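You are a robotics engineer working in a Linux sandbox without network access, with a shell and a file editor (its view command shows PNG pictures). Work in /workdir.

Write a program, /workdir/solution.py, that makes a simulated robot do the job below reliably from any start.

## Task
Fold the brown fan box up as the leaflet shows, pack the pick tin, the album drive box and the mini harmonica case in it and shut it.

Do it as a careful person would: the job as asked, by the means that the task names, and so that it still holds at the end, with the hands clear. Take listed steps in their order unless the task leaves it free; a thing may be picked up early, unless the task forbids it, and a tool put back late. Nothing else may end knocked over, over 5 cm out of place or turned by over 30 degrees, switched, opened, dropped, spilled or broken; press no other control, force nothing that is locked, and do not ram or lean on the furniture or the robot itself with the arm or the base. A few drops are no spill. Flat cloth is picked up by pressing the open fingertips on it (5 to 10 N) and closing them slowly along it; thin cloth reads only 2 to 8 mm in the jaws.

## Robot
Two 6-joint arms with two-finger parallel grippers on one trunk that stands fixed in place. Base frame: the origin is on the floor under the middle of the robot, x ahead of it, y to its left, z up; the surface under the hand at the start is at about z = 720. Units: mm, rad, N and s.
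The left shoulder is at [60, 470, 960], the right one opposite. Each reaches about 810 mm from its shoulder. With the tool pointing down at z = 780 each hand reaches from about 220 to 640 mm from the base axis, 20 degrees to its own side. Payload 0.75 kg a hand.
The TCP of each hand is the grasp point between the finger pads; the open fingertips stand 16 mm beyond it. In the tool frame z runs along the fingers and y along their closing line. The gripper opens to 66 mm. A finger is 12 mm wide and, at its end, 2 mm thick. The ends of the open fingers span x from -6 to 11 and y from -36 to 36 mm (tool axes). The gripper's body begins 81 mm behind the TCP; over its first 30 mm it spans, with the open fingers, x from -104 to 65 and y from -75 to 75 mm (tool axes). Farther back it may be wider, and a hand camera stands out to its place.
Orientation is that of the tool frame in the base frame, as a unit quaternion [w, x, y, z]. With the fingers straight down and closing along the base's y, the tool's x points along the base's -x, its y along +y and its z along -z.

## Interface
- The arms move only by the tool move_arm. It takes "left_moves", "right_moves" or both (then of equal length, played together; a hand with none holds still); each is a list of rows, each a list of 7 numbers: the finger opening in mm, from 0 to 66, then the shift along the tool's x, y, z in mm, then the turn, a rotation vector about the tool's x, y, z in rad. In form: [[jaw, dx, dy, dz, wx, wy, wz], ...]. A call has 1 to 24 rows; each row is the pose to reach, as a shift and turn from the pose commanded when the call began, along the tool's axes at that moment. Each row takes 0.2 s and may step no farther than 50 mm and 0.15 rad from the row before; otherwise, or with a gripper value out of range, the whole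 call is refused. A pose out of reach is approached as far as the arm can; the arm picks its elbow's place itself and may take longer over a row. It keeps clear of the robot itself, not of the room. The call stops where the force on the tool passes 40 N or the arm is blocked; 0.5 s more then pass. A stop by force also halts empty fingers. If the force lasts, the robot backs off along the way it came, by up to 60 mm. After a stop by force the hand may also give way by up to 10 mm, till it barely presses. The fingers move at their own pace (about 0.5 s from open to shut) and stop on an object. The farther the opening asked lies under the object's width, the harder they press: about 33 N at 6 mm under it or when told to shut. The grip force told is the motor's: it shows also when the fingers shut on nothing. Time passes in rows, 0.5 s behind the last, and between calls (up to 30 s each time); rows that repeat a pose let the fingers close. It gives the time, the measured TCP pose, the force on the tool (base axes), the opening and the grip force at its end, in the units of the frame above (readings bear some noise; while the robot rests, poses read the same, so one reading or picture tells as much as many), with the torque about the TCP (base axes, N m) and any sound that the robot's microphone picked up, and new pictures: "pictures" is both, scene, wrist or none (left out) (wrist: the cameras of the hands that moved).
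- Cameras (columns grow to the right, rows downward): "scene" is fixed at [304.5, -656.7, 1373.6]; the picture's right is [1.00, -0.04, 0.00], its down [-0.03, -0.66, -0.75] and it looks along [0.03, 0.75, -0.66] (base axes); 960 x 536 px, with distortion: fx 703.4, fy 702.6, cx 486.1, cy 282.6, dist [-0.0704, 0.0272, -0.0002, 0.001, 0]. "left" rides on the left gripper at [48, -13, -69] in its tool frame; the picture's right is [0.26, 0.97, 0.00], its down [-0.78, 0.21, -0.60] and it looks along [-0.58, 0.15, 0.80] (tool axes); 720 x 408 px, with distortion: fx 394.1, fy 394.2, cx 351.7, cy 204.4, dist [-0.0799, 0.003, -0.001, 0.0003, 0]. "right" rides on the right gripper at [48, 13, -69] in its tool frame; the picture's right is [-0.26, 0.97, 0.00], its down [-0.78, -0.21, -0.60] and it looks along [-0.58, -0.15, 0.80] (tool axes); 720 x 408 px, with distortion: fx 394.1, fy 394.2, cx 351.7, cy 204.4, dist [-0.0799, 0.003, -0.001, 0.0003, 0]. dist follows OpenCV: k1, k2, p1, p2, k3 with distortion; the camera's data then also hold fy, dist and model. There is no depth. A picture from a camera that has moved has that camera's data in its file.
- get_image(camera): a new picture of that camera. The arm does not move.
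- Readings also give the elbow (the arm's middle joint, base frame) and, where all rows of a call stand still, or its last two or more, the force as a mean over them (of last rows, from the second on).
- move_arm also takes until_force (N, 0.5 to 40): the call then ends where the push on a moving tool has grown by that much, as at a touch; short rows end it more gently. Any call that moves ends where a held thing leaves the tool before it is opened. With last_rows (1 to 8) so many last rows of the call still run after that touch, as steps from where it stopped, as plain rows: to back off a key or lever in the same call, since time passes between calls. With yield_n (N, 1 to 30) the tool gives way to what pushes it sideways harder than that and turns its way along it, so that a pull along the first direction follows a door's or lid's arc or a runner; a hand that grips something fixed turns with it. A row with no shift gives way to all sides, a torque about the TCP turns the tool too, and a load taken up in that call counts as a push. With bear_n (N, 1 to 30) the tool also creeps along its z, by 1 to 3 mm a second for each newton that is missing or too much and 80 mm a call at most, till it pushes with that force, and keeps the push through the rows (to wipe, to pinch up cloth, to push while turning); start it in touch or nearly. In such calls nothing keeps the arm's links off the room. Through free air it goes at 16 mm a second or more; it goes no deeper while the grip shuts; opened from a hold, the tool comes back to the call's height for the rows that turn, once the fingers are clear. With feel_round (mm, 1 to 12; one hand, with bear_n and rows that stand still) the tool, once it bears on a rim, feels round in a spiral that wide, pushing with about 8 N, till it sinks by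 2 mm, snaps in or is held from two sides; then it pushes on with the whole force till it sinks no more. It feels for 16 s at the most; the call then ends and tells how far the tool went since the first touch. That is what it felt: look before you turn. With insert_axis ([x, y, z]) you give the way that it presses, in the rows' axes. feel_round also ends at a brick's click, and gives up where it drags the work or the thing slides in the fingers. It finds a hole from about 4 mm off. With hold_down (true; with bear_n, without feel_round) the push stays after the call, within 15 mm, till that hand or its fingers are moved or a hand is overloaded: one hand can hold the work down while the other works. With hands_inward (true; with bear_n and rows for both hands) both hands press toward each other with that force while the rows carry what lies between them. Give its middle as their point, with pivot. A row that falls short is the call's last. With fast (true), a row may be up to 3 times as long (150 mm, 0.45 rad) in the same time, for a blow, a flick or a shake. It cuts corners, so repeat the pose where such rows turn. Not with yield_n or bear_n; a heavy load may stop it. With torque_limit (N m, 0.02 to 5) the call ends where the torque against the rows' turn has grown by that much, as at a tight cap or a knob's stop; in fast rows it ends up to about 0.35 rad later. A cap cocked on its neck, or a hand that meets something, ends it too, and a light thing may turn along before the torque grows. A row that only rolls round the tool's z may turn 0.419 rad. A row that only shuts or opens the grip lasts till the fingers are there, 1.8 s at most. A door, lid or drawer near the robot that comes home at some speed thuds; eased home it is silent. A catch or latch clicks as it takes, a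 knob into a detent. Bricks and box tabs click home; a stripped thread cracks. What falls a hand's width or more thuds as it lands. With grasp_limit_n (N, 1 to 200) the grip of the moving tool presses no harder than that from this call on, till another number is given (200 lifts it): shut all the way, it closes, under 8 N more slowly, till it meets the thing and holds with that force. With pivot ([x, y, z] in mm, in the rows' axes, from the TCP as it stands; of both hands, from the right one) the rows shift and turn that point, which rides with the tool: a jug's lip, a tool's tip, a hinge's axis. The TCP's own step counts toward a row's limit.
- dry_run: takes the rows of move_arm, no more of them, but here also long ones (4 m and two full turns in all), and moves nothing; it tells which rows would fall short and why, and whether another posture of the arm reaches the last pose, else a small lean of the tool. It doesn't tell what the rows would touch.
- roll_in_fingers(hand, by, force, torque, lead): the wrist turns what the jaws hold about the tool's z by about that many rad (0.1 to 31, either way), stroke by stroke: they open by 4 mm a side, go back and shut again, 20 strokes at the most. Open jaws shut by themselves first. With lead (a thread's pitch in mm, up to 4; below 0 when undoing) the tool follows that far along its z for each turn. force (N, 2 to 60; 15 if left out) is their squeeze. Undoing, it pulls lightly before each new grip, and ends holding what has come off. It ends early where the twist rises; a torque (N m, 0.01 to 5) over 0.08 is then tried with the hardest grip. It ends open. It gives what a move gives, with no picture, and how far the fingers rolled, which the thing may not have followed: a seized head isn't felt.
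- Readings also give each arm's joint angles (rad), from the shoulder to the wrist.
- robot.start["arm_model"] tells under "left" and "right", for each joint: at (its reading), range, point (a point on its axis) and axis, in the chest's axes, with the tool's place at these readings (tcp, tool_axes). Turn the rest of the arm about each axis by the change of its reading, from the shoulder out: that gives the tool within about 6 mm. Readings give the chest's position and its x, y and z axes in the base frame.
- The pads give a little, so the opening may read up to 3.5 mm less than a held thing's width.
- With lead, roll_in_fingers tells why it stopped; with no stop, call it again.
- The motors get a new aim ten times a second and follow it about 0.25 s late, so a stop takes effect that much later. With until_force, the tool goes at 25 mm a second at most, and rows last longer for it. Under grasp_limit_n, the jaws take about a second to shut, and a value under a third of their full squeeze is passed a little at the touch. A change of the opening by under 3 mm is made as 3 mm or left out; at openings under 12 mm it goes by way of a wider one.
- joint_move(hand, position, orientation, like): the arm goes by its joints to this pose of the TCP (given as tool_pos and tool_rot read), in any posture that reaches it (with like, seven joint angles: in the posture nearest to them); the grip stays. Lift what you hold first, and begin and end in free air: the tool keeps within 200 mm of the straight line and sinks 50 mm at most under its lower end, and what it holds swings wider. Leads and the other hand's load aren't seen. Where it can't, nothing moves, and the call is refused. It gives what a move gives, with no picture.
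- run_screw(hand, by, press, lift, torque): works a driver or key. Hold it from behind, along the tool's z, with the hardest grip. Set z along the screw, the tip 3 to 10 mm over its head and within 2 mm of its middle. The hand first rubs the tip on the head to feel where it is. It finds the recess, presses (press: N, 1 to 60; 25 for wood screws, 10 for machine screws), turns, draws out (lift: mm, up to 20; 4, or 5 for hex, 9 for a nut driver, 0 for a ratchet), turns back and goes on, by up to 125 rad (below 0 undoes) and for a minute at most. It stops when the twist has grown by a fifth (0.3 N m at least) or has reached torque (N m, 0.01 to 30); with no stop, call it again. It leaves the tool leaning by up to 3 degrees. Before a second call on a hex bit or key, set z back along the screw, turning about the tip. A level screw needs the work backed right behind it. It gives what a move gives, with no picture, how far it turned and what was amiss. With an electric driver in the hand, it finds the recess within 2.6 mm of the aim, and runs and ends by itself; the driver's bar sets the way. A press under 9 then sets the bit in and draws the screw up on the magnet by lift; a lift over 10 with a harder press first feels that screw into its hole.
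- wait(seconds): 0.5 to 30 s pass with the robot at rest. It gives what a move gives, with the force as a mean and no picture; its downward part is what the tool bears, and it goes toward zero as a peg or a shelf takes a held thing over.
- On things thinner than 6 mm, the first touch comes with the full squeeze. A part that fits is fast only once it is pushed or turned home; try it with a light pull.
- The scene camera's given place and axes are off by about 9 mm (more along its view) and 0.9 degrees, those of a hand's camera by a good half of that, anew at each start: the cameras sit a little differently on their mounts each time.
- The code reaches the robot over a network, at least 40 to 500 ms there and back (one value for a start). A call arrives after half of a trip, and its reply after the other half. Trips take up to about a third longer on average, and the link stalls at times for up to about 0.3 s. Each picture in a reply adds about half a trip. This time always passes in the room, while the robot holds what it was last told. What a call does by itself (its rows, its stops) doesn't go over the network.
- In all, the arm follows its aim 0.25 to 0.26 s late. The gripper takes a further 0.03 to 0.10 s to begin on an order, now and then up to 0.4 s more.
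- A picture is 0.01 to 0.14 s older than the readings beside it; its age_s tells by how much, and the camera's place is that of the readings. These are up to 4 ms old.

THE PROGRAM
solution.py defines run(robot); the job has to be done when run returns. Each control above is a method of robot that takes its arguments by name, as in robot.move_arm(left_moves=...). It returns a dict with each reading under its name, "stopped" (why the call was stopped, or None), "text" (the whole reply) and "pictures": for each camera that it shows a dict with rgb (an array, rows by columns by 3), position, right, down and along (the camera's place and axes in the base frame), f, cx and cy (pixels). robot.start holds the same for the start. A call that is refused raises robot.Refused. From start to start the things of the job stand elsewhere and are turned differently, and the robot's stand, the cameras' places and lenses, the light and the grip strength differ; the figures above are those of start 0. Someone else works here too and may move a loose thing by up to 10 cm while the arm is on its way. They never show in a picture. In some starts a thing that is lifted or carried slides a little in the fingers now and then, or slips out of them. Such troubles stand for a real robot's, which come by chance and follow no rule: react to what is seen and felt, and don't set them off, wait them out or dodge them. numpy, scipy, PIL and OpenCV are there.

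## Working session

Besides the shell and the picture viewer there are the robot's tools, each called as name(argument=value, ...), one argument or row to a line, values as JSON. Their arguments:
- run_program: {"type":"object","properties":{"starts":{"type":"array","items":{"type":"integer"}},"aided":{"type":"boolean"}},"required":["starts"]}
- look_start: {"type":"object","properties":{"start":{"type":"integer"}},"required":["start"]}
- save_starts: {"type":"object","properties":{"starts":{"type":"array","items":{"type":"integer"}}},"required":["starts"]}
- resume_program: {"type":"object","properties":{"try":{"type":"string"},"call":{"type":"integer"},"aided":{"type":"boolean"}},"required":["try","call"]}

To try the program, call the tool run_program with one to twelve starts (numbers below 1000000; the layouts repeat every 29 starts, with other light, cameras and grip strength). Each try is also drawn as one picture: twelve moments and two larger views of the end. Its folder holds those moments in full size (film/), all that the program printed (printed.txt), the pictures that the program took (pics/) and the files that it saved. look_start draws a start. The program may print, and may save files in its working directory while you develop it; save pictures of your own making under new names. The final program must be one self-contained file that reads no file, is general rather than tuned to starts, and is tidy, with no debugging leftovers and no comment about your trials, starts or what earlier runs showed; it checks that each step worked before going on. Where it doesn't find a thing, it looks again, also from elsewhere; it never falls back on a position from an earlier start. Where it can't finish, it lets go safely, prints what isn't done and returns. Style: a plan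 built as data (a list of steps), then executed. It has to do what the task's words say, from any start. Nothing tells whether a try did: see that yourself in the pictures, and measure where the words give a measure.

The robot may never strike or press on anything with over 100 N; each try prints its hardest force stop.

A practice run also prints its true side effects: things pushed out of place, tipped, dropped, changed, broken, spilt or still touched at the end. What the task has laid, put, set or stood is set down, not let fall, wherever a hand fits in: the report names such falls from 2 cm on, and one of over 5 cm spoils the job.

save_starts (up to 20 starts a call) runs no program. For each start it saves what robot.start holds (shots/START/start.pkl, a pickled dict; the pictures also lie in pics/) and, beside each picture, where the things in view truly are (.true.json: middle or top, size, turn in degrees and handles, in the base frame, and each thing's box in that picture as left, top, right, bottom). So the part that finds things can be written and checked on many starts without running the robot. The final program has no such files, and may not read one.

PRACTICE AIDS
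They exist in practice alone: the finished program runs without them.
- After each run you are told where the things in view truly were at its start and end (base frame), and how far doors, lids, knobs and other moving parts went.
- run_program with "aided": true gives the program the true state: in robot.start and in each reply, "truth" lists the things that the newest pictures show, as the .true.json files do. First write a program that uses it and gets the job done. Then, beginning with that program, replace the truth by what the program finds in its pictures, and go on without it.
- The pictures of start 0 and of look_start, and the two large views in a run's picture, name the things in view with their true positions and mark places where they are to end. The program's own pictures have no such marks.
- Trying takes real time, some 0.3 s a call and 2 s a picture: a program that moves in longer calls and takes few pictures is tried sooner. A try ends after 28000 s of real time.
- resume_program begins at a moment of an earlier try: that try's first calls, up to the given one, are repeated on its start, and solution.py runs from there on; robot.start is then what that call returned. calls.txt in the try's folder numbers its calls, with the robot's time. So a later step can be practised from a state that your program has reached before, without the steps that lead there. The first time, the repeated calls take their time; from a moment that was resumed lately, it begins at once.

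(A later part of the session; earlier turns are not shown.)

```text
truly, at the start (base frame, mm): brown fan box middle [391.0, 157.0, 721.0], turned 150.0 degrees; pick tin middle [326.0, -203.0, 732.0], turned -94.0 degrees; brown fan box inside top [390.0, 156.0, 723.0], turned 150.0 degrees; album drive box middle [400.0, -203.0, 733.0], turned -90.0 degrees; mini harmonica case middle [470.0, -203.0, 734.0], turned -86.0 degrees; folded tour t-shirt middle [431.0, -391.0, 772.0], turned -90.0 degrees; folded tour t-shirt middle [427.0, -389.0, 751.0], turned -89.0 degrees; merchandise tray middle [398.0, -203.0, 725.0], turned -90.0 degrees; brown fan box back wall middle [344.0, 77.0, 721.0], turned to -0.0 degrees (shut 90.0, open 0.0); brown fan box right back ear middle [249.0, 133.0, 721.0], turned to 0.0 degrees (shut 90.0, open 0.0); brown fan box right side middle [295.0, 213.0, 721.0], turned to 0.0 degrees (shut 90.0, open 0.0); brown fan box lid middle [299.0, 1.0, 721.0], turned to 0.0 degrees (shut 90.0, open 0.0); brown fan box right lid wing middle [212.0, 49.0, 721.0], turned to 0.0 degrees (shut 90.0, open 0.0); brown fan box left lid wing middle [384.0, -52.0, 721.0], turned to 0.0 degrees (shut 90.0, open 0.0); brown fan box front wall middle [438.0, 238.0, 721.0], turned to -0.0 degrees (shut 90.0, open 0.0); brown fan box left back ear middle [439.0, 22.0, 721.0], turned to 0.0 degrees (shut 90.0, open 0.0)
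truly, at the end (base frame, mm): brown fan box middle [359.0, -31.0, 721.0], turned 1.0 degrees; folded tour t-shirt middle [431.0, -391.0, 772.0], turned -90.0 degrees; tour t-shirt middle [370.0, 512.0, 757.0], its own corners (two of the hem, then the upper outer ends) [[360.0, 428.0, 722.0], [343.0, 520.0, 722.0], [471.0, 529.0, 721.0], [295.0, 455.0, 721.0]], the middle of its top edge [439.0, 600.0, 727.0], 17% lying open; folded tour t-shirt middle [427.0, -389.0, 751.0], turned -89.0 degrees; merchandise tray middle [398.0, -203.0, 725.0], turned -90.0 degrees; brown fan box wall top middle [360.0, -97.0, 770.0], turned to 89.1 degrees (shut 90.0, open 0.0); brown fan box front wall middle [360.0, -100.0, 746.0], turned to 89.5 degrees (shut 90.0, open 0.0); brown fan box lid flap middle [360.0, -89.0, 750.0], turned to 85.8 degrees (shut 90.0, open 0.0)
truly, parts that move: brown fan box back wall turns from 90 (shut) to 0 (open) degrees: -0 at the start, -0.8 to 90.5 on the way, 87.4 at the end; brown fan box right back ear turns from 90 (shut) to 0 (open) degrees: 0 at the start, -78 to 154.2 on the way, 89.4 at the end; brown fan box right side turns from 90 (shut) to 0 (open) degrees: 0 at the start, 0 to 160.7 on the way, 90.6 at the end; brown fan box lid turns from 90 (shut) to 0 (open) degrees: 0 at the start, -0.1 to 92.4 on the way, 92.4 at the end; brown fan box right lid wing turns from 90 (shut) to 0 (open) degrees: 0 at the start, 0 to 172 on the way, 102.9 at the end; brown fan box left lid wing turns from 90 (shut) to 0 (open) degrees: 0 at the start, -0.1 to 172 on the way, 102.7 at the end; brown fan box front wall turns from 90 (shut) to 0 (open) degrees: -0 at the start, -0.1 to 91 on the way, 89.5 at the end; brown fan box left back ear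 turns from 90 (shut) to 0 (open) degrees: 0 at the start, -78.9 to 156.8 on the way, 89.4 at the end
The box is folded, packed and shut.

start 1022: the program ran to its end; ended at 821 s after 412 calls; force stops 0; side effects: none; picture: runs/102_start1022/film.png
truly, at the start (base frame, mm): brown fan box middle [327.0, 97.0, 721.0], turned 156.0 degrees; brown fan box inside top [326.0, 96.0, 723.0], turned 156.0 degrees; album drive box middle [316.0, -304.0, 733.0], turned -92.0 degrees; mini harmonica case middle [385.0, -306.0, 734.0], turned -88.0 degrees; brown fan box back wall middle [288.0, 12.0, 721.0], turned to -0.0 degrees (shut 90.0, open 0.0); brown fan box lid middle [252.0, -68.0, 721.0], turned to 0.0 degrees (shut 90.0, open 0.0); brown fan box left lid wing middle [342.0, -112.0, 721.0], turned to 0.0 degrees (shut 90.0, open 0.0); brown fan box left back ear middle [389.0, -33.0, 721.0], turned to 0.0 degrees (shut 90.0, open 0.0); brown fan box lid flap middle [218.0, -144.0, 721.0], turned to 0.0 degrees (shut 90.0, open 0.0); brown fan box right back ear middle [188.0, 58.0, 721.0], turned to 0.0 degrees (shut 90.0, open 0.0); folded tour t-shirt middle [381.0, -491.0, 772.0], turned -90.0 degrees; brown fan box left side middle [428.0, 52.0, 721.0], turned to 0.0 degrees (shut 90.0, open 0.0); folded tour t-shirt middle [377.0, -489.0, 751.0], turned -89.0 degrees; brown fan box right side middle [226.0, 143.0, 721.0], turned to 0.0 degrees (shut 90.0, open 0.0); folded tour t-shirt middle [377.0, -495.0, 730.0], turned -91.0 degrees; brown fan box front wall middle [365.0, 182.0, 721.0], turned to -0.0 degrees (shut 90.0, open 0.0)
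truly, at the end (base frame, mm): tour t-shirt middle [320.0, 412.0, 757.0], its own corners (two of the hem, then the upper outer ends) [[310.0, 328.0, 722.0], [293.0, 420.0, 722.0], [421.0, 429.0, 721.0], [245.0, 355.0, 721.0]], the middle of its top edge [389.0, 500.0, 727.0], 17% lying open; folded tour t-shirt middle [381.0, -491.0, 772.0], turned -90.0 degrees; folded tour t-shirt middle [377.0, -489.0, 751.0], turned -89.0 degrees; folded tour t-shirt middle [377.0, -495.0, 730.0], turned -91.0 degrees; merchandise tray middle [310.0, -301.0, 725.0], turned -92.0 degrees; brown fan box wall top middle [359.0, -135.0, 770.0], turned to 89.6 degrees (shut 90.0, open 0.0); brown fan box front wall middle [359.0, -139.0, 746.0], turned to 89.4 degrees (shut 90.0, open 0.0); brown fan box lid flap middle [359.0, -127.0, 750.0], turned to 86.2 degrees (shut 90.0, open 0.0)
truly, parts that move: brown fan box back wall turns from 90 (shut) to 0 (open) degrees: -0 at the start, -0.9 to 90.6 on the way, 87.4 at the end; brown fan box lid turns from 90 (shut) to 0 (open) degrees: 0 at the start, -0.4 to 92.4 on the way, 92.4 at the end; brown fan box left lid wing turns from 90 (shut) to 0 (open) degrees: 0 at the start, -0.1 to 172 on the way, 102.8 at the end; brown fan box left back ear turns from 90 (shut) to 0 (open) degrees: 0 at the start, -78.9 to 164.3 on the way, 89.4 at the end; brown fan box lid flap turns from 90 (shut) to 0 (open) degrees: 0 at the start, 0 to 131.9 on the way, 86.2 at the end; brown fan box right back ear turns from 90 (shut) to 0 (open) degrees: 0 at the start, -78.3 to 153.7 on the way, 89.5 at the end; brown fan box left side turns from 90 (shut) to 0 (open) degrees: 0 at the start, 0 to 161.5 on the way, 89.8 at the end; brown fan box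 right side turns from 90 (shut) to 0 (open) degrees: 0 at the start, -0.1 to 160.8 on the way, 90.7 at the end
The box is folded, packed and shut.

start 1023: the program ran to its end; ended at 877 s after 456 calls; force stops 0; side effects: none; picture: runs/102_start1023/film.png
truly, at the start (base frame, mm): brown fan box middle [392.0, 88.0, 721.0], turned -150.0 degrees; pick tin middle [289.0, -246.0, 732.0], turned -95.0 degrees; brown fan box inside top [392.0, 86.0, 723.0], turned -150.0 degrees; album drive box middle [363.0, -247.0, 733.0], turned -90.0 degrees; mini harmonica case middle [433.0, -247.0, 734.0], turned -86.0 degrees; folded tour t-shirt middle [431.0, -441.0, 772.0], turned -90.0 degrees; folded tour t-shirt middle [427.0, -439.0, 751.0], turned -89.0 degrees; folded tour t-shirt middle [427.0, -445.0, 730.0], turned -91.0 degrees; brown fan box right side middle [296.0, 32.0, 721.0], turned to 0.0 degrees (shut 90.0, open 0.0); merchandise tray middle [361.0, -247.0, 725.0], turned -91.0 degrees; brown fan box right back ear middle [342.0, -48.0, 721.0], turned to 0.0 degrees (shut 90.0, open 0.0); brown fan box back wall middle [438.0, 7.0, 721.0], turned to -0.0 degrees (shut 90.0, open 0.0); brown fan box right front ear middle [248.0, 115.0, 721.0], turned to -0.0 degrees (shut 90.0, open 0.0); brown fan box front wall middle [345.0, 168.0, 721.0], turned to -0.0 degrees (shut 90.0, open 0.0); brown fan box wall top middle [331.0, 192.0, 721.0], turned to -0.0 degrees (shut 90.0, open 0.0); brown fan box lid flap middle [524.0, -141.0, 721.0], turned to 0.0 degrees (shut 90.0, open 0.0)
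truly, at the end (base frame, mm): folded tour t-shirt middle [431.0, -441.0, 772.0], turned -90.0 degrees; tour t-shirt middle [370.0, 462.0, 757.0], its own corners (two of the hem, then the upper outer ends) [[360.0, 378.0, 722.0], [343.0, 470.0, 722.0], [471.0, 479.0, 721.0], [295.0, 405.0, 721.0]], the middle of its top edge [439.0, 550.0, 727.0], 17% lying open; folded tour t-shirt middle [427.0, -439.0, 751.0], turned -89.0 degrees; folded tour t-shirt middle [427.0, -445.0, 730.0], turned -91.0 degrees; merchandise tray middle [361.0, -247.0, 725.0], turned -91.0 degrees; brown fan box lid flap middle [360.0, -117.0, 749.0], turned to 85.8 degrees (shut 90.0, open 0.0)
truly, parts that move: brown fan box right side turns from 90 (shut) to 0 (open) degrees: 0 at the start, 0 to 160.6 on the way, 90.4 at the end; brown fan box right back ear turns from 90 (shut) to 0 (open) degrees: 0 at the start, -77.8 to 153.9 on the way, 89.4 at the end; brown fan box back wall turns from 90 (shut) to 0 (open) degrees: -0 at the start, -1 to 90.6 on the way, 87.5 at the end; brown fan box right front ear turns from 90 (shut) to 0 (open) degrees: -0 at the start, -77.9 to 156.6 on the way, 89.6 at the end; brown fan box front wall turns from 90 (shut) to 0 (open) degrees: -0 at the start, -0.1 to 90.4 on the way, 89.4 at the end; brown fan box wall top turns from 90 (shut) to 0 (open) degrees: -0 at the start, -0.6 to 98.4 on the way, 86.9 at the end; brown fan box lid flap turns from 90 (shut) to 0 (open) degrees: 0 at the start, 0 to 128.9 on the way, 85.8 at the end; brown fan box right lid wing turns from 90 (shut) to 0 (open) degrees: 0 at the start, -0.1 to 172 on the way, 102.8 at the end
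Could not pack the mini harmonica case: the fingers missed the item.
The box is folded, packed and shut.
```

```bash
cd /workdir && cat runs/102_start1014/printed.txt | tail -20 && ls runs/102_start1014 && ls runs/102_start1014/pics | tail -120 | tr '\n' ' ' && wc -l src/* && cat src/z_plan.py
```

```text
Could not roll it over the ears: the arm was stopped: stopped in row 2 (left hand): the force on the tool passed its limit at 40 N (the readings are from after the stop); the commanded pose is now the measured one.
Could not shut the lid: the lid has sprung open.
Could not shut the lid: the lid has sprung open.
Could not shut the lid: the lid has sprung open.
Could not shut the lid: the lid has sprung open.
Could not press it home: the lid stands at -0 degrees.
Could not press it home: the lid stands at -0 degrees.
Could not press it home: the lid stands at -0 degrees.
Could not press it home: the lid stands at -0 degrees.
Could not press it home: the lid stands at -0 degrees.
Could not press it home: the lid stands at -0 degrees.
Not done: press it home; bring the hands clear.
calls.txt
film
film.png
pics
printed.txt
solution.py
253_left.json 253_left.png 257_right.json 257_right.png 277_right.json 277_right.png 285_left.json 285_left.png 290_right.json 290_right.png 305_right.json 305_right.png 307_right.json 307_right.png 307_scene.json 307_scene.png 312_right.json 312_right.png 317_right.json 317_right.png 322_right.json 322_right.png 334_left.json 334_left.png 340_left.json 340_left.png 364_left.json 364_left.png 366_left.json 366_left.png 390_left.json 390_left.png 401_left.json 401_left.png 420_right.json 420_right.png 422_right.json 422_right.png 431_left.json 431_left.png 435_right.json 435_right.png 437_right.json 437_right.png 439_right.json 439_right.png 448_right.json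 448_right.png 450_right.json 450_right.png 452_right.json 452_right.png 463_right.json 463_right.png 465_right.json 465_right.png 467_right.json 467_right.png 477_right.json 477_right.png 493_right.json 493_right.png 499_right.json 499_right.png 509_left.json 509_left.png 524_right.json 524_right.png 531_right.json 531_right.png 540_left.json 540_left.png 556_right.json 556_right.png 562_right.json 562_right.png 577_right.json 577_right.png 583_right.json 583_right.png 592_left.json 592_left.png 608_right.json 608_right.png 613_right.json 613_right.png 615_right.json 615_right.png 621_right.json 621_right.png 626_right.json 626_right.png 628_right.json 628_right.png 634_right.json 634_right.png 640_right.json 640_right.png 642_right.json 642_right.png 648_right.json 648_right.png 653_right.json 653_right.png 655_right.json 655_right.png 661_right.json 661_right.png 666_right.json 666_right.png 668_right.json 668_right.png 674_right.json 674_right.png 680_right.json 680_right.png 682_right.json 682_right.png 688_right.json 688_right.png   151 src/a_geom.py
  102 src/b_box.py
  403 src/c_vis.py
  160 src/d_move.py
  835 src/e_job.py
   50 src/z_plan.py
 1701 total


PLAN = [
    ("find the flat box", Job.survey),
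    ("slide it into the open", Job.free_blank),
    ("turn it square to the robot", Job.turn_blank),
    ("fold up the left side", Job.fold_side, "-"),
    ("fold up the right side", Job.fold_side, "+"),
    ("turn in the left back ear", Job.fold_ear, "back", "-"),
    ("turn in the right back ear", Job.fold_ear, "back", "+"),
    ("turn in the left front ear", Job.fold_ear, "front", "-"),
    ("turn in the right front ear", Job.fold_ear, "front", "+"),
    ("bend the inner wall up off the table", Job.lip_front),
    ("raise the front wall", Job.raise_front),
    ("roll it over the ears", Job.roll_front),
    ("lock its tabs", Job.lock_front),
    ("fold the right wing", Job.crease_wing, "+"),
    ("fold the left wing", Job.crease_wing, "-"),
    ("fold the flap", Job.crease_flap),
    ("raise the back wall", Job.raise_back),
    *((f"pack the {name}", Job.pack, name) for name in ITEMS),
    ("shut the lid", Job.shut),
    ("press it home", Job.press_lid),
    ("bring the hands clear", Job.withdraw),
]
ATTEMPTS = 6


def attempt(job, what, step, *arguments):
    """Do a step, and again where it fails. Tells whether it is done."""
    for _ in range(ATTEMPTS):
        try:
            step(job, *arguments)
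            return True
        except Failed as reason:
            print(f"Could not {what}: {reason}.")
        with contextlib.suppress(Failed):
            job.recover()
    return False


def run(robot):
    job = Job(robot)
    for index, step in enumerate(PLAN):
        if not attempt(job, *step):
            with contextlib.suppress(Failed):
                job.withdraw()
            print("Not done: " + "; ".join(what for what, *_ in PLAN[index:]) + ".")
            return
    print("The box is folded, packed and shut.")
```

```bash
cd /workdir && cat src/e_job.py
```

```text
# --------------------------------------------------------------- the steps

PARK = vec(0.2, -0.3, 1.9, 0, 1.4, 0.2)
OTHER = {"left": "right", "right": "left"}
INWARD = {"left": -1, "right": 1}       # along the box's y, from a hand's side toward the other's
HOLD = 14.0
EDGE_PUSH = 8.0
DRAG = 3.0
CREEP = 0.15                            # how much farther than the card a finger that slides it goes
NEAR_SIDE_X, WORK_X = 392.0, 348.0
PRESS_LEANS = (16, 10), (4, 10), (-8, 10), (-8, 18), (-8, 26), (-8, 34)    # fingers that lean back dig in when pushed ahead
TOE_IN = 8.0                            # so that a leaning finger meets an edge with its lowest corner
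FROM_ASIDE = {"lean": (-10, 0), "camera": -EX}
PACK_LEAN, ROW_END = 12.0, 64.0
BODY = np.array([(x, y, -97) for x in (-110, 60) for y in (-75, 75)] + [(0, -36, 0), (0, 36, 0)])
SHELF_X, SHELF_Z = 180.0, 860.0         # the arms stand on a shelf that the hands have to keep off


def tool(lean, camera):
    """Tool axes: the hand leans by (x, y) degrees from straight down and has its camera on the given side."""
    z = -vec(*np.tan(np.radians(lean)), 1)
    return aim(z, np.cross(z, camera))


def raised(T, height):
    return pose(p=EZ * height) @ T


class Job(Rig):
    def __init__(self, robot):
        super().__init__(robot)
        self.held, self.last_seen, self.low, self.lid_ajar = set(), {}, None, 64.0

    def way(self, point, axes, jaw=0, push=(0, 0, 0), pace=25.0, press=0.0):
        """A waypoint given in the box frame."""
        B = self.known.box()
        return Way(B @ pose(axes, point), jaw, B[:3, :3] @ np.asarray(push, float), pace, press)

    def local(self, hand):
        """Where the fingertips are in the box frame."""
        return (inverse(self.known.box()) @ self.tip(hand))[:3, 3]

    def shelf_gap(self, hand, tip, spare=8):
        """How far a pose keeps the hand off the shelf, both as seen and as the robot reckons;
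        minus infinity unless it is in reach with so much to spare."""
        q = self.known.joints(hand, tip, REACH - spare)
        if q is None:
            return -np.inf
        corners = np.r_[apply(tip, BODY), apply(chain(hand, q)[0], BODY + TIP)]
        return corners[corners[:, 2] < SHELF_Z, 0].min(initial=np.inf) - SHELF_X

    def near_x(self, hand, y, overhang):
        """The box's x at which a hand can work so far from its middle on the robot's side."""
        tip = pose(tool((-5, -INWARD[hand] * 30), EY * INWARD[hand]), (NEAR_SIDE_X - overhang, y, TABLE))
        return np.clip(NEAR_SIDE_X + 18 - self.shelf_gap(hand, tip, 0), WORK_X, NEAR_SIDE_X + 25)

    def within_reach(self, hand, tip):
        """A pose in free air, drawn toward the shoulder as far as the reach asks for."""
        back = unit((shoulder(hand) - tip[:3, 3]) * (1, 1, 0))
        for shift in range(0, 80, 6):
            if self.known.joints(hand, pose(p=back * shift) @ tip, REACH - 3) is not None:
                return pose(p=back * shift) @ tip
        raise Failed(f"the {hand} hand cannot get to {np.round(tip[:3, 3])}")

    def rise(self, hand, height=120.0):
        """Lift a hand clear; one that holds the card goes back along its fingers."""
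        at = self.goal(hand)
        way_up = at[:3, 2] / at[2, 2] if hand in self.held else EZ
        self.held.discard(hand)
        now = at[2, 3] - TABLE
        if now < height - 5:
            stages = [pose(p=way_up * (z - now)) @ at for z in (now + 6, 62, height) if z > now]
            self.move(**{hand: [Way(at)] + [Way(self.within_reach(hand, stage)) for stage in stages]})

    def fly(self, hand, tip, height=120.0):
        """Go to above a pose, over everything."""
        self.rise(hand, min(height, 120))
        self.swing(hand, self.known.joints(hand, self.within_reach(hand, raised(tip, max(0, TABLE + height - tip[2, 3])))))

    def park(self, hand):
        if np.abs(self.arms[hand].q - PARK).max() > 0.05:
            self.rise(hand)
            self.swing(hand, PARK)

    def slant(self, hand, point, axes, least, spare=0.0):
        """The least lean at which the hand reaches a point of the box, if possible with so much of the
        shoulder's travel to spare; axes gives the tool's axes for a lean."""
        for lowest in (Q_HIGH[1] - spare, Q_HIGH[1]):
            for lean in range(least, 49, 2):
                q = self.known.joints(hand, self.way(point, axes(lean)).tip, REACH - 8)
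                if q is not None and q[1] <= lowest:
                    return lean
        raise Failed(f"the {hand} hand cannot reach the box where it lies")

    def hold(self, hand, spot, camera=None):
        """Hold the card down at a spot with the shut fingers, the hand leaning to its own side."""
        def axes(lean):
            return tool((42 - 1.5 * lean, -INWARD[hand] * lean), EY * INWARD[hand] if camera is None else camera)

        R = axes(self.slant(hand, (*spot, 0), axes, 30, 0.03))
        self.park(OTHER[hand])
        self.fly(hand, self.way((*spot, 0), R).tip)
        self.move(**{hand: [self.way((*spot, 14), R)] + [self.way((*spot, 4), R, pace=4, press=HOLD * u) for u in (0, 0.6, 1)]})
        self.held.add(hand)

    def work(self, hand, ways, pictures="none", **options):
        """Move a hand while the other, if it holds the card, takes up part of its push."""
        rows = {hand: self.steps(hand, ways)}
        holder = OTHER[hand]
        if holder in self.held:
            rows[holder] = [(self.arms[holder].q, 0, vec(*(-0.7 * push[:2]), 0, HOLD)) for _, _, push in rows[hand]]
        self.play(rows, pictures, **options)

    # ---- looking

    def viewpoint(self, hand, target, distance, lean=(0, 22), camera=None):
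        """A pose from which the hand's camera sees target just past the fingertips, or None.
        The lean's y counts toward the hand's own side; it is raised where the reach asks for that."""
        for more in (0, 8, 16, 24):
            R = tool((lean[0], -INWARD[hand] * (lean[1] + more)), EY * INWARD[hand] if camera is None else camera)
            tip = pose(R, target + R @ unit(self.known.camera_at_tip[hand][:3, 3]) * distance)
            if self.shelf_gap(hand, tip) > 10:
                return tip
        return None

    def snap(self, hand, tip=None, cameras="wrist"):
        """Pictures with the jaws open, from a pose or from where the hand is."""
        if tip is not None:
            self.fly(hand, tip, tip[2, 3] - TABLE)
        self.move(cameras, **{hand: [Way(self.goal(hand), 66)]})
        return [Picture(self.reply, camera) for camera in (hand, "scene") if camera in self.reply["pictures"]]

    def look(self, hand, spot, distance=170.0, cameras="wrist", **stance):
        """Find the box again, looking down on a spot of it; from farther and with the other hand if need be."""
        self.known.loosen_box(4, 2)
        for eye, farther in ((hand, 0), (hand, 130), (OTHER[hand], 130)):
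            if OTHER[eye] not in self.held or eye != hand:
                self.park(OTHER[eye])
            tip = self.viewpoint(eye, apply(self.known.box(), (*spot, 0)), distance + farther, **stance)
            if tip is None:
                continue
            pictures = self.snap(eye, tip, "both" if farther else cameras)
            if self.known.see(pictures[0]):
                for picture in pictures[1:]:
                    self.known.see(picture)
                return pictures
            if self.known.find(pictures, 135, 40):
                return pictures
        raise Failed("the box is not to be seen")

    def overview(self):
        """Pictures of the whole table, from all three cameras."""
        for hand in HANDS:
            self.park(hand)
        pictures = [Picture(self.robot.get_image(camera="scene"), "scene")]
        for hand, x, y in (("right", 340, -90), ("right", 440, -60), ("left", 340, 250), ("left", 450, 220)):
            self.park(OTHER[hand])
            pictures += self.snap(hand, self.viewpoint(hand, vec(x, y, TABLE), 350))
        return pictures

    def survey(self):
        """Find the blank and the free table round it."""
        pictures = self.overview()
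        self.known = find_blank(pictures)
        self.plan_places(self.known.obstacles(pictures + self.calibrate("left")))

    def plan_places(self, obstacles):
        """Find the free part of the table, and choose the box's y within it for the stages of the work."""
        x, y, _ = obstacles.T
        lane, left = (x > 250) & (x < 480), y > apply(self.known.box(), BLANK_MIDDLE)[1]
        self.low, self.high, self.heap = y[lane & ~left].max(initial=-450), y[lane & left].min(initial=660), obstacles[left & (x < 520)]
        self.ahead = x[(x > 500) & (y > self.low + 80) & (y < self.high - 80)].min(initial=680)
        self.flat_y = self.low + np.clip(self.high - self.low - 302, 188, 200)
        self.roll_y = min(self.flat_y, max(self.low + 98, 20))
        self.lid_y = max(self.low + 86, min(self.high - 400, -20))
        self.pack_y = max(self.lid_y, min(self.high - 340, -60))

    def calibrate(self, hand):
        """Look at the flat blank in several postures, to learn how the arm and its camera truly sit."""
        self.park(OTHER[hand])
        inward, pictures, seen = EY * INWARD[hand], [], 0
        ends = sorted((vec(0, 130, 0), vec(0, -105, 0)), key=lambda end: apply(self.known.box(), end) @ inward)
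        for end, x, distance, lean, camera in (
                (0, -60, 130, (0, 25), inward), (1, 50, 150, (-15, 30), inward + EX), (0, 70, 110, (10, 18), inward),
                (0, 0, 190, (0, 25), -EX), (1, -40, 150, (12, 12), inward - EX), (0, 70, 130, (-5, 5), -EX)):
            tip = self.viewpoint(hand, apply(self.known.box(), ends[end]) + EX * x, distance, lean, camera)
            if tip is not None:
                pictures += self.snap(hand, tip)
                seen += self.known.see(pictures[-1], 45, 10) or self.known.find(pictures[-1:], 135, 40)
        if seen < 2:
            raise Failed(f"the {hand} camera does not see the flat box")
        for y in (56, 110, 0, 160, -50, 200):
            tip = self.viewpoint(hand, apply(self.known.box(), (0, y, 0)) + inward * 25, 60)
            if tip is not None:
                pictures += self.snap(hand, tip)
                fingers = fit_fingers(pictures)
                if fingers is not None:
                    self.known.camera_at_tip[hand] = fingers
                    return pictures
        raise Failed(f"the {hand} fingers are not to be seen over the card")

    # ---- bringing the blank into place

    def middle_for(self, yaws, wish):
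        """The place nearest to wish at which the middle of the blank, turned by any of these yaws, leaves it free."""
        corners = np.concatenate([(np.concatenate(SLABS) - BLANK_MIDDLE) @ rot_z(yaw).T for yaw in yaws])
        least, most = self.low + 8 - corners[:, 1].min(), self.high - 22 - corners[:, 1].max()
        y = max(min(max(wish[1], least), most), least - 18)
        return vec(min(wish[0], self.ahead - 12 - corners[:, 0].max()), y, TABLE)

    def pressing(self, hand, path, leans=PRESS_LEANS):
        """Poses of the shut fingers on the card at these points, with the first lean that is in reach; or None."""
        for ahead, lean in leans:
            R = tool((ahead, -INWARD[hand] * lean), EY * INWARD[hand])
            tips = [pose(R, (*point[:2], TABLE + CARD + 5.5 * sind(lean))) for point in path]
            if all(self.shelf_gap(hand, tip, 12) > 14 for tip in tips):
                return tips
        return None

    def slide(self, **paths):
        """Slide the card under the shut fingers of one hand or both, which go through these poses."""
        ways = {}
        for hand, tips in paths.items():
            pulls = [unit((b - a)[:3, 3] + 1e-6 * EX) * DRAG for a, b in zip(tips, tips[1:])]
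            ways[hand] = ([Way(raised(tips[0], 12), 0), Way(tips[0], 0, pace=5), Way(tips[0], 0, press=5)],
                          [Way(tip, 0, pull, 40, 5) for tip, pull in zip(tips, pulls[:1] + pulls)]
                          + [Way(tips[-1], 0, pulls[-1], press=5)] * 2 + [Way(tips[-1], 0, press=5), Way(tips[-1], 0)],
                          [Way(raised(tips[-1], 80), 0)])
        for hand in paths:
            self.fly(hand, ways[hand][0][0].tip, 80)
        for part in range(3):
            self.move(**{hand: ways[hand][part] for hand in paths})

    def shove(self, hand, spot, shift):
        """Slide the card by a spot of it, at first more sideways than ahead or back."""
        u = np.linspace(0, 1, 2 + int(np.linalg.norm(shift) / 9))
        tips = self.pressing(hand, apply(self.known.box(), spot)[:2] + np.c_[u ** 2, u] * shift * (1 + CREEP))
        if tips is None:
            raise Failed(f"the {hand} hand cannot reach the box")
        self.park(OTHER[hand])
        self.slide(**{hand: tips})
        self.known.x[:2] += shift
        self.known.loosen_box(8, 5)

    def plan_stroke(self, stroke, wish):
        """The blank's pose after it has turned by stroke and neared wish, and the best paths of two fingertips on it."""
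        yaw, middle = self.known.x[2], apply(self.known.box(), BLANK_MIDDLE)
        goal = self.middle_for([yaw + stroke], wish)
        u = np.linspace(0, 1, 2 + int((abs(stroke) * 170 + np.linalg.norm(goal - middle)) / 11))
        middles = np.array([self.middle_for(yaw + stroke * (v + vec(0, 0.1)), middle + (goal - middle) * v) for v in u])
        middles += np.outer(np.clip(1 - 4 * u, 0, 1), middle - middles[0])
        boxes = [pose(rot_z(yaw + stroke * v), place) @ pose(p=-BLANK_MIDDLE) for v, place in zip(u, middles)]
        spots = [FACE_POINT]
        for before, after in zip(boxes, boxes[1:]):
            spots.append(spots[-1] + CREEP * (spots[-1] - apply(inverse(after) @ before, spots[-1])))
        safe = inland(FACE_POINT + 2.5 * (np.array(spots) - FACE_POINT)).min(0) > 11
        paths = np.array([apply(B, points[safe]) for B, points in zip(boxes, spots)]).swapaxes(0, 1)
        apart = (paths[:, None, :, 1] - paths[None, :, :, 1]).min(2)
        tips = functools.cache(lambda hand, k: self.pressing(hand, paths[k]))
        for left, right in sorted(np.argwhere(apart > 150), key=lambda pair: -apart[tuple(pair)]):
            if tips("left", left) and tips("right", right):
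                return boxes[-1], tips("left", left), tips("right", right)
        return None

    def wish(self):
        """Where the middle of the blank is to lie."""
        return vec(NEAR_SIDE_X, self.flat_y + BLANK_MIDDLE[1])

    def unhook(self, caught):
        """Hold the blank, tug the cloth off it where it is caught, and lay the cloth back."""
        points = apply(self.known.box(), FACE_POINT[inland(FACE_POINT) > 30])
        points = sorted(points, key=lambda point: np.linalg.norm(point - caught + 250 * EY))
        hold = next(filter(None, (self.pressing("right", [point]) for point in points)), None)
        pinch = self.pressing("left", [caught + 8 * EY], PRESS_LEANS[2:])
        if hold is None or pinch is None:
< truncated lines 278-558 >
...ork("right", [self.across_front(-65, 7, -3, 0, 0)] * 4, kneading=True)
        self.work("right", [self.across_front(-65, 6, -3, 0, 0, (-6, -3))], kneading=True)
        self.work("right", [inner(-61, 4, -3, jaw, (-7, -6)) for jaw in (12, 16, 20, 20, 20, 20)], kneading=True)
        self.work("right", [self.across_front(-65, 4, 0, 24, 0), self.across_front(-65, 30, 3, 30, 0),
                            self.across_front(-65, 66, 8, 30, 0, pace=20)])
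        self.arms["right"].find_command(self.reply)
        self.known.expect("top", 82, 3)
        self.known.expect("inner", 98, 3)
        self.check("right", (0, -30), "front", 90, 80)
        self.known.lock({"front": 89.5, "top": 84, "inner": 95, "front ear+": 90, "front ear-": 90, "side+": 90, "side-": 90})

    def press_down(self, x, y, force):
        """Press on the box at the height of its rim with the ends of the shut fingers."""
        R = tool((0, -2), EY)
        self.fly("right", self.way((x, y, 0), R).tip)
        self.move(right=[self.way((x, y, 72), R), self.way((x, y, 51), R, pace=5)]
                  + [self.way((x, y, 50), R, push=-EZ * force * u) for u in (0.3, 0.7, 1, 1, 1, 0)])

    def lock_front(self):
        """Unless the tabs have clicked into the floor, press on the front wall's top till they do."""
        for x in (0, 35, -35):
            if self.clicks < 2:
                self.press_down(x, -64, 15)
                self.look("right", (0, -30))

    def pinch_front(self, z):
        self.park("left")
        self.fly("right", self.across_front(-65, z, 2, 36, 0).tip)
        self.move(right=[self.across_front(-65, height, 2, 32, 0, pace=15) for height in (62, 62, z)])
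        self.move(right=[self.across_front(-65, z, 2, 0, 0)] * 3)

    def let_go_front(self, z):
        self.move(right=[self.across_front(-65, z, 2, 30, 0)] * 3)
        self.rise("right")

    def carry(self, x, y):
        """Slide the box by its front wall."""
        self.pinch_front(27)
        self.known.x[:3] = x, y, 0
        self.move(right=[self.across_front(-65, 28, 2, 0, 0)] + [self.across_front(-65, 27, 2, 0, 0)] * 2)
        self.let_go_front(27)

    def hold_lid(self):
        """Have the right hand hold the flat lid down; the farther off the box has to lie, the nearer to the back wall."""
        far = np.clip((self.lid_y - 15) / 35, 0, 1)
        self.bring(self.near_x("left", self.lid_y + 184, 98), self.lid_y - 11 * far, True)
        self.ready("left", (-15 - 15 * far, 138 - 9 * far), (0, 260), -EX)

    def crease_wing(self, mark):
        s = int(mark + "1")
        self.hold_lid()
        self.lift_sideways("left", "wing" + mark, vec(82 * s, 177 + 7 * s, 0), 40.5, 3.5, 10, 30)
        self.check("left", (-30 * s, 270), "wing" + mark, 100, 94)

    def crease_flap(self):
        self.hold_lid()
        self.lift_edge("left", "flap", vec(0, 245.4, 0), EY, 39.6, tool((0, 12), -EX), 4.3)
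        self.check("left", (0, 270), "flap", 45, 33)

    def behind_lid(self, point, lean, push=(0, 0), pace=12.0):
        """A waypoint (y, z) for the shut left fingers, the hand leaning back from the lid."""
        return self.way((0, *point), tool((0, lean), -EY), 0, (0, *push), pace)

    def on_lid(self, back, lid, along, lean, push=0.0, pace=12.0):
        """The same for a place on the lid's outside, with the two creases at these angles."""
        spoke, normal = vec(cosd(back + lid), sind(back + lid)), vec(-sind(back + lid), cosd(back + lid))
        hinge = vec(69 + 48 * cosd(back), 1.2 + 48 * sind(back))
        return self.behind_lid(hinge + spoke * along - normal * (1.2 + 5 * abs(normal @ (cosd(lean), -sind(lean)))),
                               lean, normal * push, pace)

    def under_lid(self, corner, slope, push=0.0, pace=12.0):
        """The same with the lid's far edge at corner and the lid at that slope, resting on the fingers."""
        along = vec(cosd(max(slope, 63)), sind(max(slope, 63)))
        normal = vec(-along[1], along[0])
        return self.behind_lid(corner - along * 30 - normal * 6, 40, vec(-sind(slope), cosd(slope)) * push, pace)

    def raise_back(self):
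        def pinch(tilt):
            way = self.across_front(-65, 14, 2, 0, 0, pace=15)
            B = self.known.box()
            way.tip = B @ about(vec(0, -70, 0), EX, tilt) @ inverse(B) @ way.tip
            return way

        def lifted(back, lid, push=1.3):
            corner = vec(69, 1) + 48 * vec(cosd(back), sind(back)) + 128.4 * vec(cosd(back + lid), sind(back + lid))
            return self.under_lid(corner, back + lid, push)

        self.bring(None, self.lid_y, True)
        self.pinch_front(14)
        self.move(right=[pinch(tilt) for tilt in range(4, 21, 4)])
        self.fly("left", self.under_lid(vec(266, 180), 20).tip)
        self.move(left=[self.under_lid(vec(236, 104), 20, pace=20), self.under_lid(vec(225, 100), 20, pace=6)])
        self.move(right=[pinch(tilt) for tilt in range(16, -1, -4)], left=[lifted(24, 12, 0.6)])
        self.move(left=[lifted(back, 14 + back / 20) for back in range(30, 91, 10)])
        self.move(left=[lifted(90, 30, 1.8)] * 25)
        self.move(left=[lifted(back, 8, 0) for back in (80, 65, 50, 35)] + [self.under_lid(vec(266, 180), 20, pace=20)])
        self.let_go_front(14)
        self.known.expect("lid", 10, 8)
        self.known.expect("flap", self.known.angle("flap"), 6)
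        self.check("right", (0, 0), "back", 42, 25)

    # ---- packing

    def contents(self):
        """Look into the box. Gives the items that lie in it, with their corners in the box frame."""
        inside = {}
        for name, item in self.known.find_items(self.look("right", (0, -10))[0]).items():
            self.last_seen[name] = item
            corners = apply(inverse(self.known.box()) @ item.pose,
                            [(a * item.length / 2, b * item.width / 2, 0) for a in (-1, 1) for b in (-1, 1)])
            if np.abs(corners[:, :2].mean(0)).max() < 69:
                inside[name] = corners
        return inside

    def grip(self, item):
        """The fingertips' pose for taking an item across its width, leaning sideways no more than need be."""
        for way_round in (1, -1):
            ahead, across = item.pose[:3, :2].T * way_round
            for side in sorted(range(-20, 21, 2), key=abs):
                tip = pose(tool(across[:2] * side - ahead[:2] * PACK_LEAN, ahead),
                           item.pose[:3, 3] + EZ * max(5, item.width / 2 * abs(sind(side)) + 1))
                if self.shelf_gap("right", tip, 4) > 1:
                    return tip
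        raise Failed("the item lies out of reach")

    def hover(self, name):
        """Go over where an item was last seen, and follow it if it has moved. Gives it once it is between the fingers."""
        for _ in range(4):
            if name not in self.last_seen:
                break
            aimed = self.last_seen.pop(name)
            item = self.known.find_items(self.snap("right", raised(self.grip(aimed), 85))[0]).get(name)
            if item:
                self.last_seen[name] = item
                if np.linalg.norm((item.pose - aimed.pose)[:3, 3]) < 12:
                    return item
        return None

    def seek(self, name):
        """Find an item, from as many places as it takes, and end over it."""
        spots = [(x, self.low + y, distance) for y, distance in ((-40, 240), (-110, 200), (40, 220)) for x in (380, 490, 290, 560)]
        for x, y, distance in spots:
            item = self.hover(name)
            if item:
                return item
            tip = self.viewpoint("right", vec(x, y, TABLE), distance, (0, 14))
            if tip is not None:
                self.last_seen.update(self.known.find_items(self.snap("right", tip)[0]))
        raise Failed(f"the {name} is not to be seen")

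    def slot(self, item, others):
        """Where in the box the fingers have room to put an item: its x, and the height of what it will lie on."""
        xs = np.arange(ROW_END - item.width / 2, item.width / 2 - ROW_END - 5, -1)
        gaps = np.min([xs * 0 + 8] + [np.maximum(c[:, 0].min() - xs, xs - c[:, 0].max()) - item.width / 2 for c in others], 0)
        return (xs[gaps.argmax()], CARD) if gaps.max() > 2 else (0, CARD + 21)

    def pack(self, name):
        def stowed(corners):
            return np.abs(corners[:, 0]).max() < 76 and corners[:, 1].min() > -54

        self.bring(WORK_X, self.pack_y, True)
        inside = self.contents()
        if name not in inside or not stowed(inside.pop(name)):
            item = self.seek(name)
            self.take(item, *self.slot(item, inside.values()))
            inside = self.contents()
            if name not in inside or not stowed(inside[name]):
                raise Failed(f"the {name} does not lie in the box as it should")

    def take(self, item, x, floor):
        """Lift an item over the front wall and set it down in the box."""
        tip, R = self.grip(item), tool((0, -PACK_LEAN), EY)
        depth, jaw = tip[2, 3] - item.pose[2, 3], min(item.width + 18, 66)

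        def over(z, jaw=0, pace=25.0, y=4):
            return self.way((x, y, depth + z), R, jaw, pace=pace)

        self.move(right=[Way(raised(tip, 45), jaw), Way(raised(tip, 24), jaw), Way(tip, jaw, pace=8), Way(tip, jaw)])
        if (self.tip("right") - tip)[2, 3] > 6.5:
            raise Failed("the fingers came down on something")
        self.play({"right": self.steps("right", [Way(tip, 0)] * 7)}, grasp_limit_n=20)
        if not -6 < self.reply["right_width"] - item.width < 4:
            raise Failed("the fingers missed the item")
        try:
            self.move(right=[Way(raised(tip, 8), pace=6), Way(raised(tip, 72)), over(74)])
            self.move(right=[over(floor + 26, pace=15)])
            x += np.clip(x - self.local("right")[0], -3, 3)
            self.move(right=[over(floor - 1, pace=6), over(floor - 1)])
        except Failed:
            if self.reply["right_width"] > item.width - 6:
                above = raised(self.goal("right"), TABLE + 90 - self.goal("right")[2, 3])
                self.move(right=[Way(above), Way(raised(tip, 72)), Way(raised(tip, 20)), Way(tip, pace=6)])
            raise
        self.move(right=[over(floor - 1, item.width + 5)] * 4)
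        self.move(right=[over(30, item.width + 5, 10, 2), over(110, item.width + 5, y=-10)])

    # ---- shutting

    def before_flap(self, point, lean=40, push=0.0, pace=8.0):
        return self.way((0, *point), tool((0, -lean), -EX), 0, EY * push, pace)

    def set_lid_ajar(self):
        """Push the lid over with the left hand, while the right one keeps the box from sliding. A lid that
        has been bent before is pushed at its crease first, so that its wings pass over the ears."""
        self.park("left")
        self.fly("right", self.before_flap((-90, 36)).tip)
        self.move(right=[self.before_flap((-90, 38), pace=25), self.before_flap((-73, 38))])
        self.fly("left", self.behind_lid((250, 140), 50).tip)
        if self.known.angle("back") + self.known.angle("lid") < 68:
            self.move(left=[self.on_lid(42, 3, 112, 55, 0, 25)]
                      + [self.on_lid(back, 10, 115 - (back - 50) / 3, 55 - (back - 50) / 4, 1.3) for back in (55, 65, 75, 85)])
            self.move(left=[self.on_lid(90, lid, 100 - (lid - 15), 45, 2) for lid in (15, 25, 35, 42)])
            ways = [self.on_lid(90, lid, 73 + (lid - 42) / 3, 42, 2.5, 8) for lid in (48, 54, 60)]
        else:
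            self.move(left=[self.behind_lid((135, 62), 45, pace=25)]
                      + [self.on_lid(back, 42, 18, 45, (back - 45) / 10, 8) for back in (50, 60, 70, 80, 90)])
            ways = [self.on_lid(90, lid, along, 42, force, 8) for lid, along, force in ((52, 18, 4.5), (57, 35, 3.5), (61, 60, 2.5))]
        self.move(left=ways + [self.on_lid(90, self.lid_ajar, 81, 42, 2.5, 8)] * 2)

    def tuck_flap(self):
        """The right fingers, held steeply, bend the flap in by its edge; they lean back out of the way as the lid comes down."""
        self.move(right=[self.before_flap(point, lean, pace=15) for point, lean in (((-100, 55), 40), ((-96, 74), 25), ((-86, 74), 25))])
        self.move(right=[self.before_flap(point, 25, force, 5)
                         for point, force in (((-80, 71), 1), ((-74, 67), 2), ((-66, 64), 3), ((-55, 62), 4), ((-55, 62), 4))])
        if self.local("right")[1:].sum() > 10.5:
            self.lid_ajar -= 3
            raise Failed("the fingers have missed the flap's edge")
        for angles, lean in (((69, 72, 72), 37), ((75, 78, 78), 47)):
            self.move(left=[self.on_lid(90, lid, 81, 42, 4, 4) for lid in angles], right=[self.before_flap((-55, 62), lean, 4, 5)])
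        self.move(right=[self.before_flap((-65, 64), 45), self.before_flap((-100, 82), pace=20), self.before_flap((-140, 120), pace=25)])
        if (self.tip("left") - self.goal("left"))[2, 3] > 9:
            self.lid_ajar += 3
            raise Failed("the lid will not go down")
        self.move(left=[self.on_lid(90, lid, 81, 42, force, 4) for lid, force in ((81, 3), (85, 2), (85, 2), (85, 0))]
                  + [self.behind_lid((0, 120), 42, pace=25)])

    def shut(self):
        self.bring(WORK_X, self.pack_y, True)
        try:
            self.set_lid_ajar()
            self.tuck_flap()
            for crease, angle in (("back", 88), ("lid", 88), ("flap", 86), ("back ear+", 90), ("back ear-", 90)):
                self.known.expect(crease, angle, 2)
            if len(self.contents()) > 1:
                raise Failed("the lid has sprung open")
        except Failed:
            for crease, sprung_back in (("back", 48), ("lid", 38), ("flap", 52)):
                self.known.expect(crease, sprung_back, 12)
            raise

    def press_lid(self):
        self.press_down(0, -58, 8)
        self.check("right", (0, 0), "lid", 92, 86, **FROM_ASIDE)

    def let_go(self, hand, wider):
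        """Relax the arm, open the fingers so much wider, and draw them back."""
        self.swing(hand, read_joints(self.reply, hand))
        if wider:
            self.move(**{hand: [Way(self.goal(hand), min(self.reply[hand + "_width"] + wider, 66))] * 4})
        self.held.add(hand)
        self.rise(hand)

    def withdraw(self):
        """Bring both hands clear; fingers that are caught open all the way."""
        for hand in reversed(HANDS):
            gripping = self.arms[hand].jaw < self.reply[hand + "_width"] - 3
            for wider in (12 * gripping, 66):
                with contextlib.suppress(Failed):
                    self.let_go(hand, wider)
                    break
            self.swing(hand, PARK)

    def recover(self):
        """After a step went wrong: bring the hands clear and see where the box now is."""
        self.withdraw()
        if self.low is not None:
            self.known.loosen_box(15, 5)
            self.look("left" if self.known.x[1] > 60 else "right", (0, 0), 230)
```

View /workdir/runs/102_start1014/film.png

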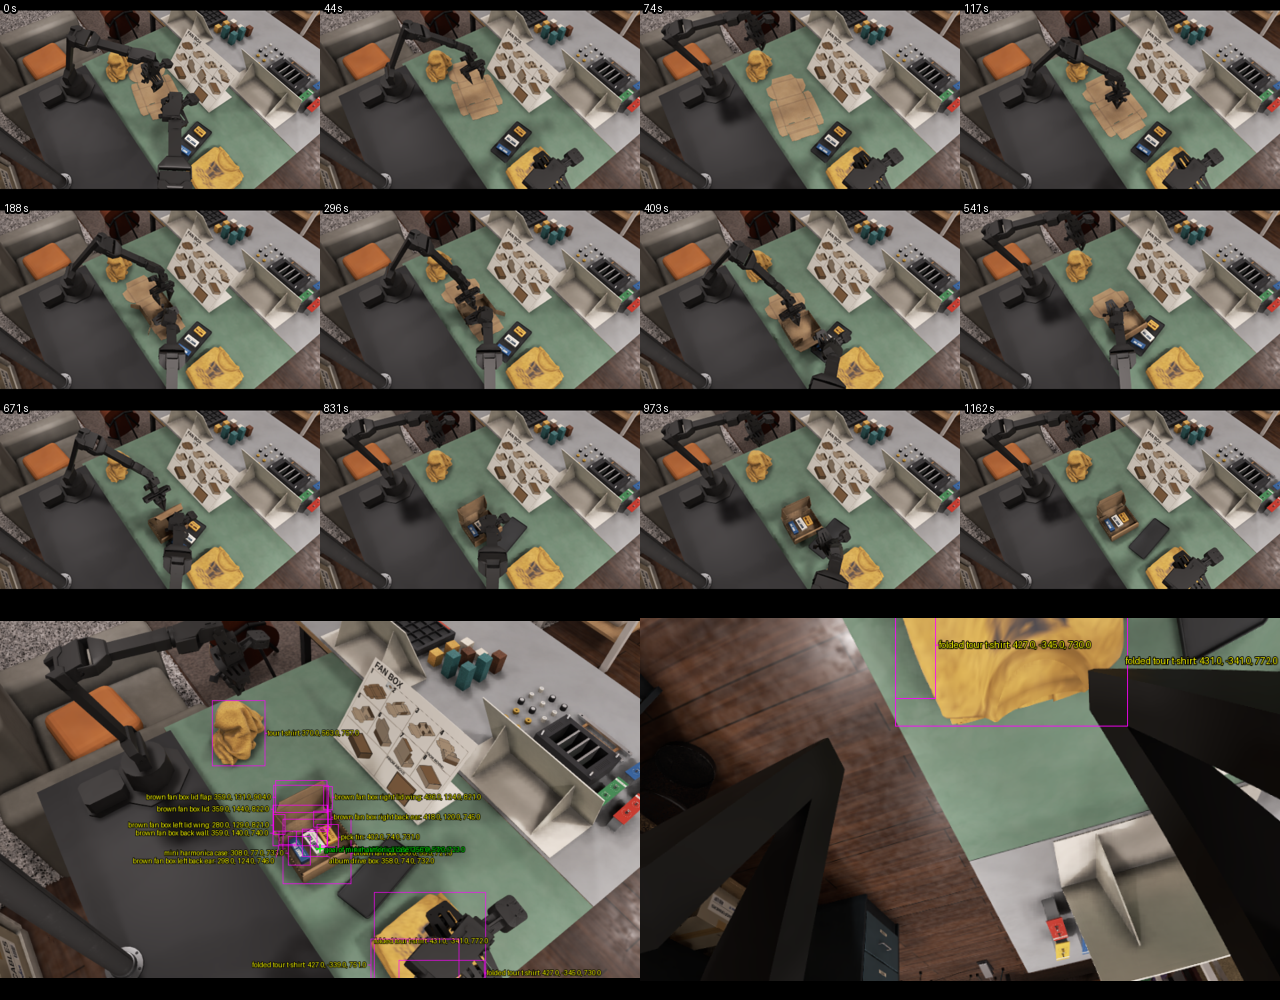

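```bash
cd /workdir && cat dev/mk.py && echo ------- && cat dev/k6_body.py && echo ------- && cat dev/x6.sh && echo ------ && cat dev/k3.py && echo ----- && cat dev/sh2.py | head -60
```

```text
#!/usr/bin/env python3
# mk.py experiment.py [calNN.pkl | RUN step [as_step]]
import os,sys,glob,pickle,zlib,base64,py_compile
a=sys.argv[1:]; st={}
if len(a)==2: st={'cal':pickle.load(open('/workdir/dev/'+a[1],'rb'))}
elif len(a)>2:
    st={'many':[]}
    for run in a[1].split(','):
        d=glob.glob(f'/workdir/runs/{run}*')[0]; one=pickle.loads(pickle.load(open(d+'/states.pkl','rb'))[a[2]])
        if len(a)>3: one['step']=a[3]
        one['run']=d.split('/')[-1]; one['pos']=[l['r']['right_tool_pos'] for l in pickle.load(open(d+'/log.pkl','rb')) if l['n']<=one['n'] and 'right_tool_pos' in l['r']][-1]
        st['many'].append(one); print('resume',one['run'],'call',one['n'])
s=''.join(open(f).read() for f in sorted(glob.glob('/workdir/src/[a-z]_*.py')))+open('/workdir/dev/dbg.py').read()
s=s.replace("        if agree < 35 or",'''        self.note = f"{picture.camera[0]}{agree}/{against}/{surprise:.0f}"\n        if agree < 35 or''')
s+="UPTO=%r; VERBOSE=%r\n"%(os.environ.get('UPTO'),bool(os.environ.get('V')))
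s+="STATE='%s'\n"%base64.b64encode(zlib.compress(pickle.dumps(st))).decode()+open('/workdir/dev/'+a[0]).read()
open('/workdir/solution.py','w').write(s); py_compile.compile('/workdir/solution.py',doraise=True)
-------

class J(Job):
    def before_flap(self, point, push=(0, 0), pace=8.0, lean=40):
        return self.way((0, *point), tool((0, -lean), -EX), 0, (0, *push), pace)
    def geo(s,tag):
        a=s.robot.seen; u=lambda a:vec(cosd(a),sind(a)); TB=true_box(s.reply); a=dict(a); a.update(angles(s.reply))
        h=vec(69,1)+48*u(a['back'])+128.4*u(a['back']+a['lid']); e=h+39.6*u(a['back']+a['lid']+a['flap'])
        D=(inverse(s.known.box())@TB)[1,3] if TB is not None else np.nan
        print('room',tag,f"box{D:.0f} tot {a['back']+a['lid']:.0f} flap {a['flap']:.0f} edge",e.round(),'R',s.local('right')[1:].round(),'L',s.local('left')[1:].round(),'eL',(s.tip('left')-s.goal('left'))[2,3].round(),'FL',np.round(s.reply['left_ft_force']))
    def set_lid_ajar(s):
        if not hasattr(s,'once'):
            s.once=1; keep=s.lid_ajar; s.lid_ajar=P['lid']; Job.set_lid_ajar(s); s.lid_ajar=keep
        else: Job.set_lid_ajar(s)
    def tuck_flap(self):
        self.move(right=[self.before_flap(point, pace=15,lean=P['lean'] if point[1]>56 else 40) for point in P['pre']]); self.geo('pre')
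        self.move(right=[self.before_flap(point, (force, 0), 5, P['lean']) for point, force in P['push']]); self.geo('push')
        _, y, z = self.local("right")
        for angles,lean in zip(((69, 72, 72), (75, 77, 77)),P['leans']):
            self.move(left=[self.on_lid(90, lid, 81, 42, 4, 4) for lid in angles],right=[self.before_flap(P['tip'],(4,0),5,lean)]); self.geo('down')
            if (self.tip("left") - self.goal("left"))[2, 3] > 11:
                raise SystemExit
        self.move(right=[self.before_flap((-65, 64)), self.before_flap((-100, 82), pace=20), self.before_flap((-140, 120), pace=25)]); self.geo('out')
        self.move(left=[self.on_lid(90, lid, 81, 42, force, 4) for lid, force in ((81, 3), (85, 2), (85, 2), (85, 0))]
                  + [self.behind_lid((0, 120), 42, pace=25)]); self.geo('end')
        raise SystemExit
def run(robot): dev(robot,[mk(p) for p in PLAN],J)
-------
#!/bin/bash
# x6.sh RUN "dict overrides"
cd /workdir/dev; { cat k3.py; echo "P=dict(lean=25,lid=64,leans=(36,44),tip=(-55,62),pre=((-100,55),(-96,74),(-86,74)),push=(((-80,71),1),((-74,67),2),((-66,64),3),((-55,62),4),((-55,62),4))); P.update($2)"; cat k6_body.py; } > k6.py; cd ..; python dev/mk.py k6.py $1 shut
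------

SH=dict(zip([p[0] for p in PLAN],'survey free place s- s+ be- be+ fe- fe+ lip front roll lock w+ w- flap back tin album harm shut home clear'.split()))
def mk(p):
    def f(g):
        for k in range(4):
            try:
                getattr(g,p[1].__name__)(*p[2:])
                if p[1] is Job.free_blank: print('room',g.low,g.high,g.ahead)
                return
            except Failed as e:
                print('!! FAILED',SH[p[0]],g.robot.n,e)
                try: g.recover()
                except Failed as e: print('!! recover failed',e)
        raise SystemExit
    return SH[p[0]],f
def run(robot): dev(robot,[mk(p) for p in PLAN[:UPTO and list(SH.values()).index(UPTO)+1]])
-----
from core import *
import os
u=lambda a:vec(cosd(a),sind(a))
def edge(a): return vec(69,1)+48*u(a['back'])+128.4*u(a['back']+a['lid'])+39.6*u(a['back']+a['lid']+a['flap'])
for f in sorted(glob.glob(f'/workdir/runs/{sys.argv[1]}/log.pkl')):
    d=os.path.dirname(f)
    try: S={k:pickle.loads(v)['n'] for k,v in pickle.load(open(d+'/states.pkl','rb')).items()}
    except Exception: continue
    if 'shut' not in S: continue
    L=[l for l in pickle.load(open(f,'rb')) if l['n']>S['shut']]
    for i,l in enumerate(L[:-2]):
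        a=angles(l['r']); p=angles(L[i-1]['r'])
        if l['hs']==['right'] and L[i-1]['hs']==['right'] and L[i-2]['hs']==['left'] and L[i+1]['hs']==['left'] and l['name']=='move_arm' and 'flap' in a and a['flap']>60:
            K=Estimate(); K.x,K.camera_at_tip=l['known']; TB=true_box(l['r'])
            if TB is None or 'back' not in a or 'lid' not in a: continue
            tip=lambda m,h,B:(inverse(B)@K.tip(h,read_joints(m['r'],h)))[1:3,3]
            T0=true_box(L[i-1]['r']); T00=true_box(L[0]['r']); off=(inverse(K.box())@T00)[1,3]; mv=(inverse(T00)@T0)[1,3]
            t0=tip(L[i-1],'right',K.box()); t=tip(l,'right',K.box())
            print(d[14:],f"off {off:.0f} mv {mv:.0f} pre tot {p['back']+p['lid']:.0f} flap {p['flap']:.0f} edge",edge(p).round(),'L',tip(L[i-2],'left',K.box()).round(),'R',t0.round(),'-> R',t.round(),'edge',edge(a).round(),'flap',round(a['flap']),f"mv {(inverse(T0)@TB)[1,3]:.0f}")
            break
```

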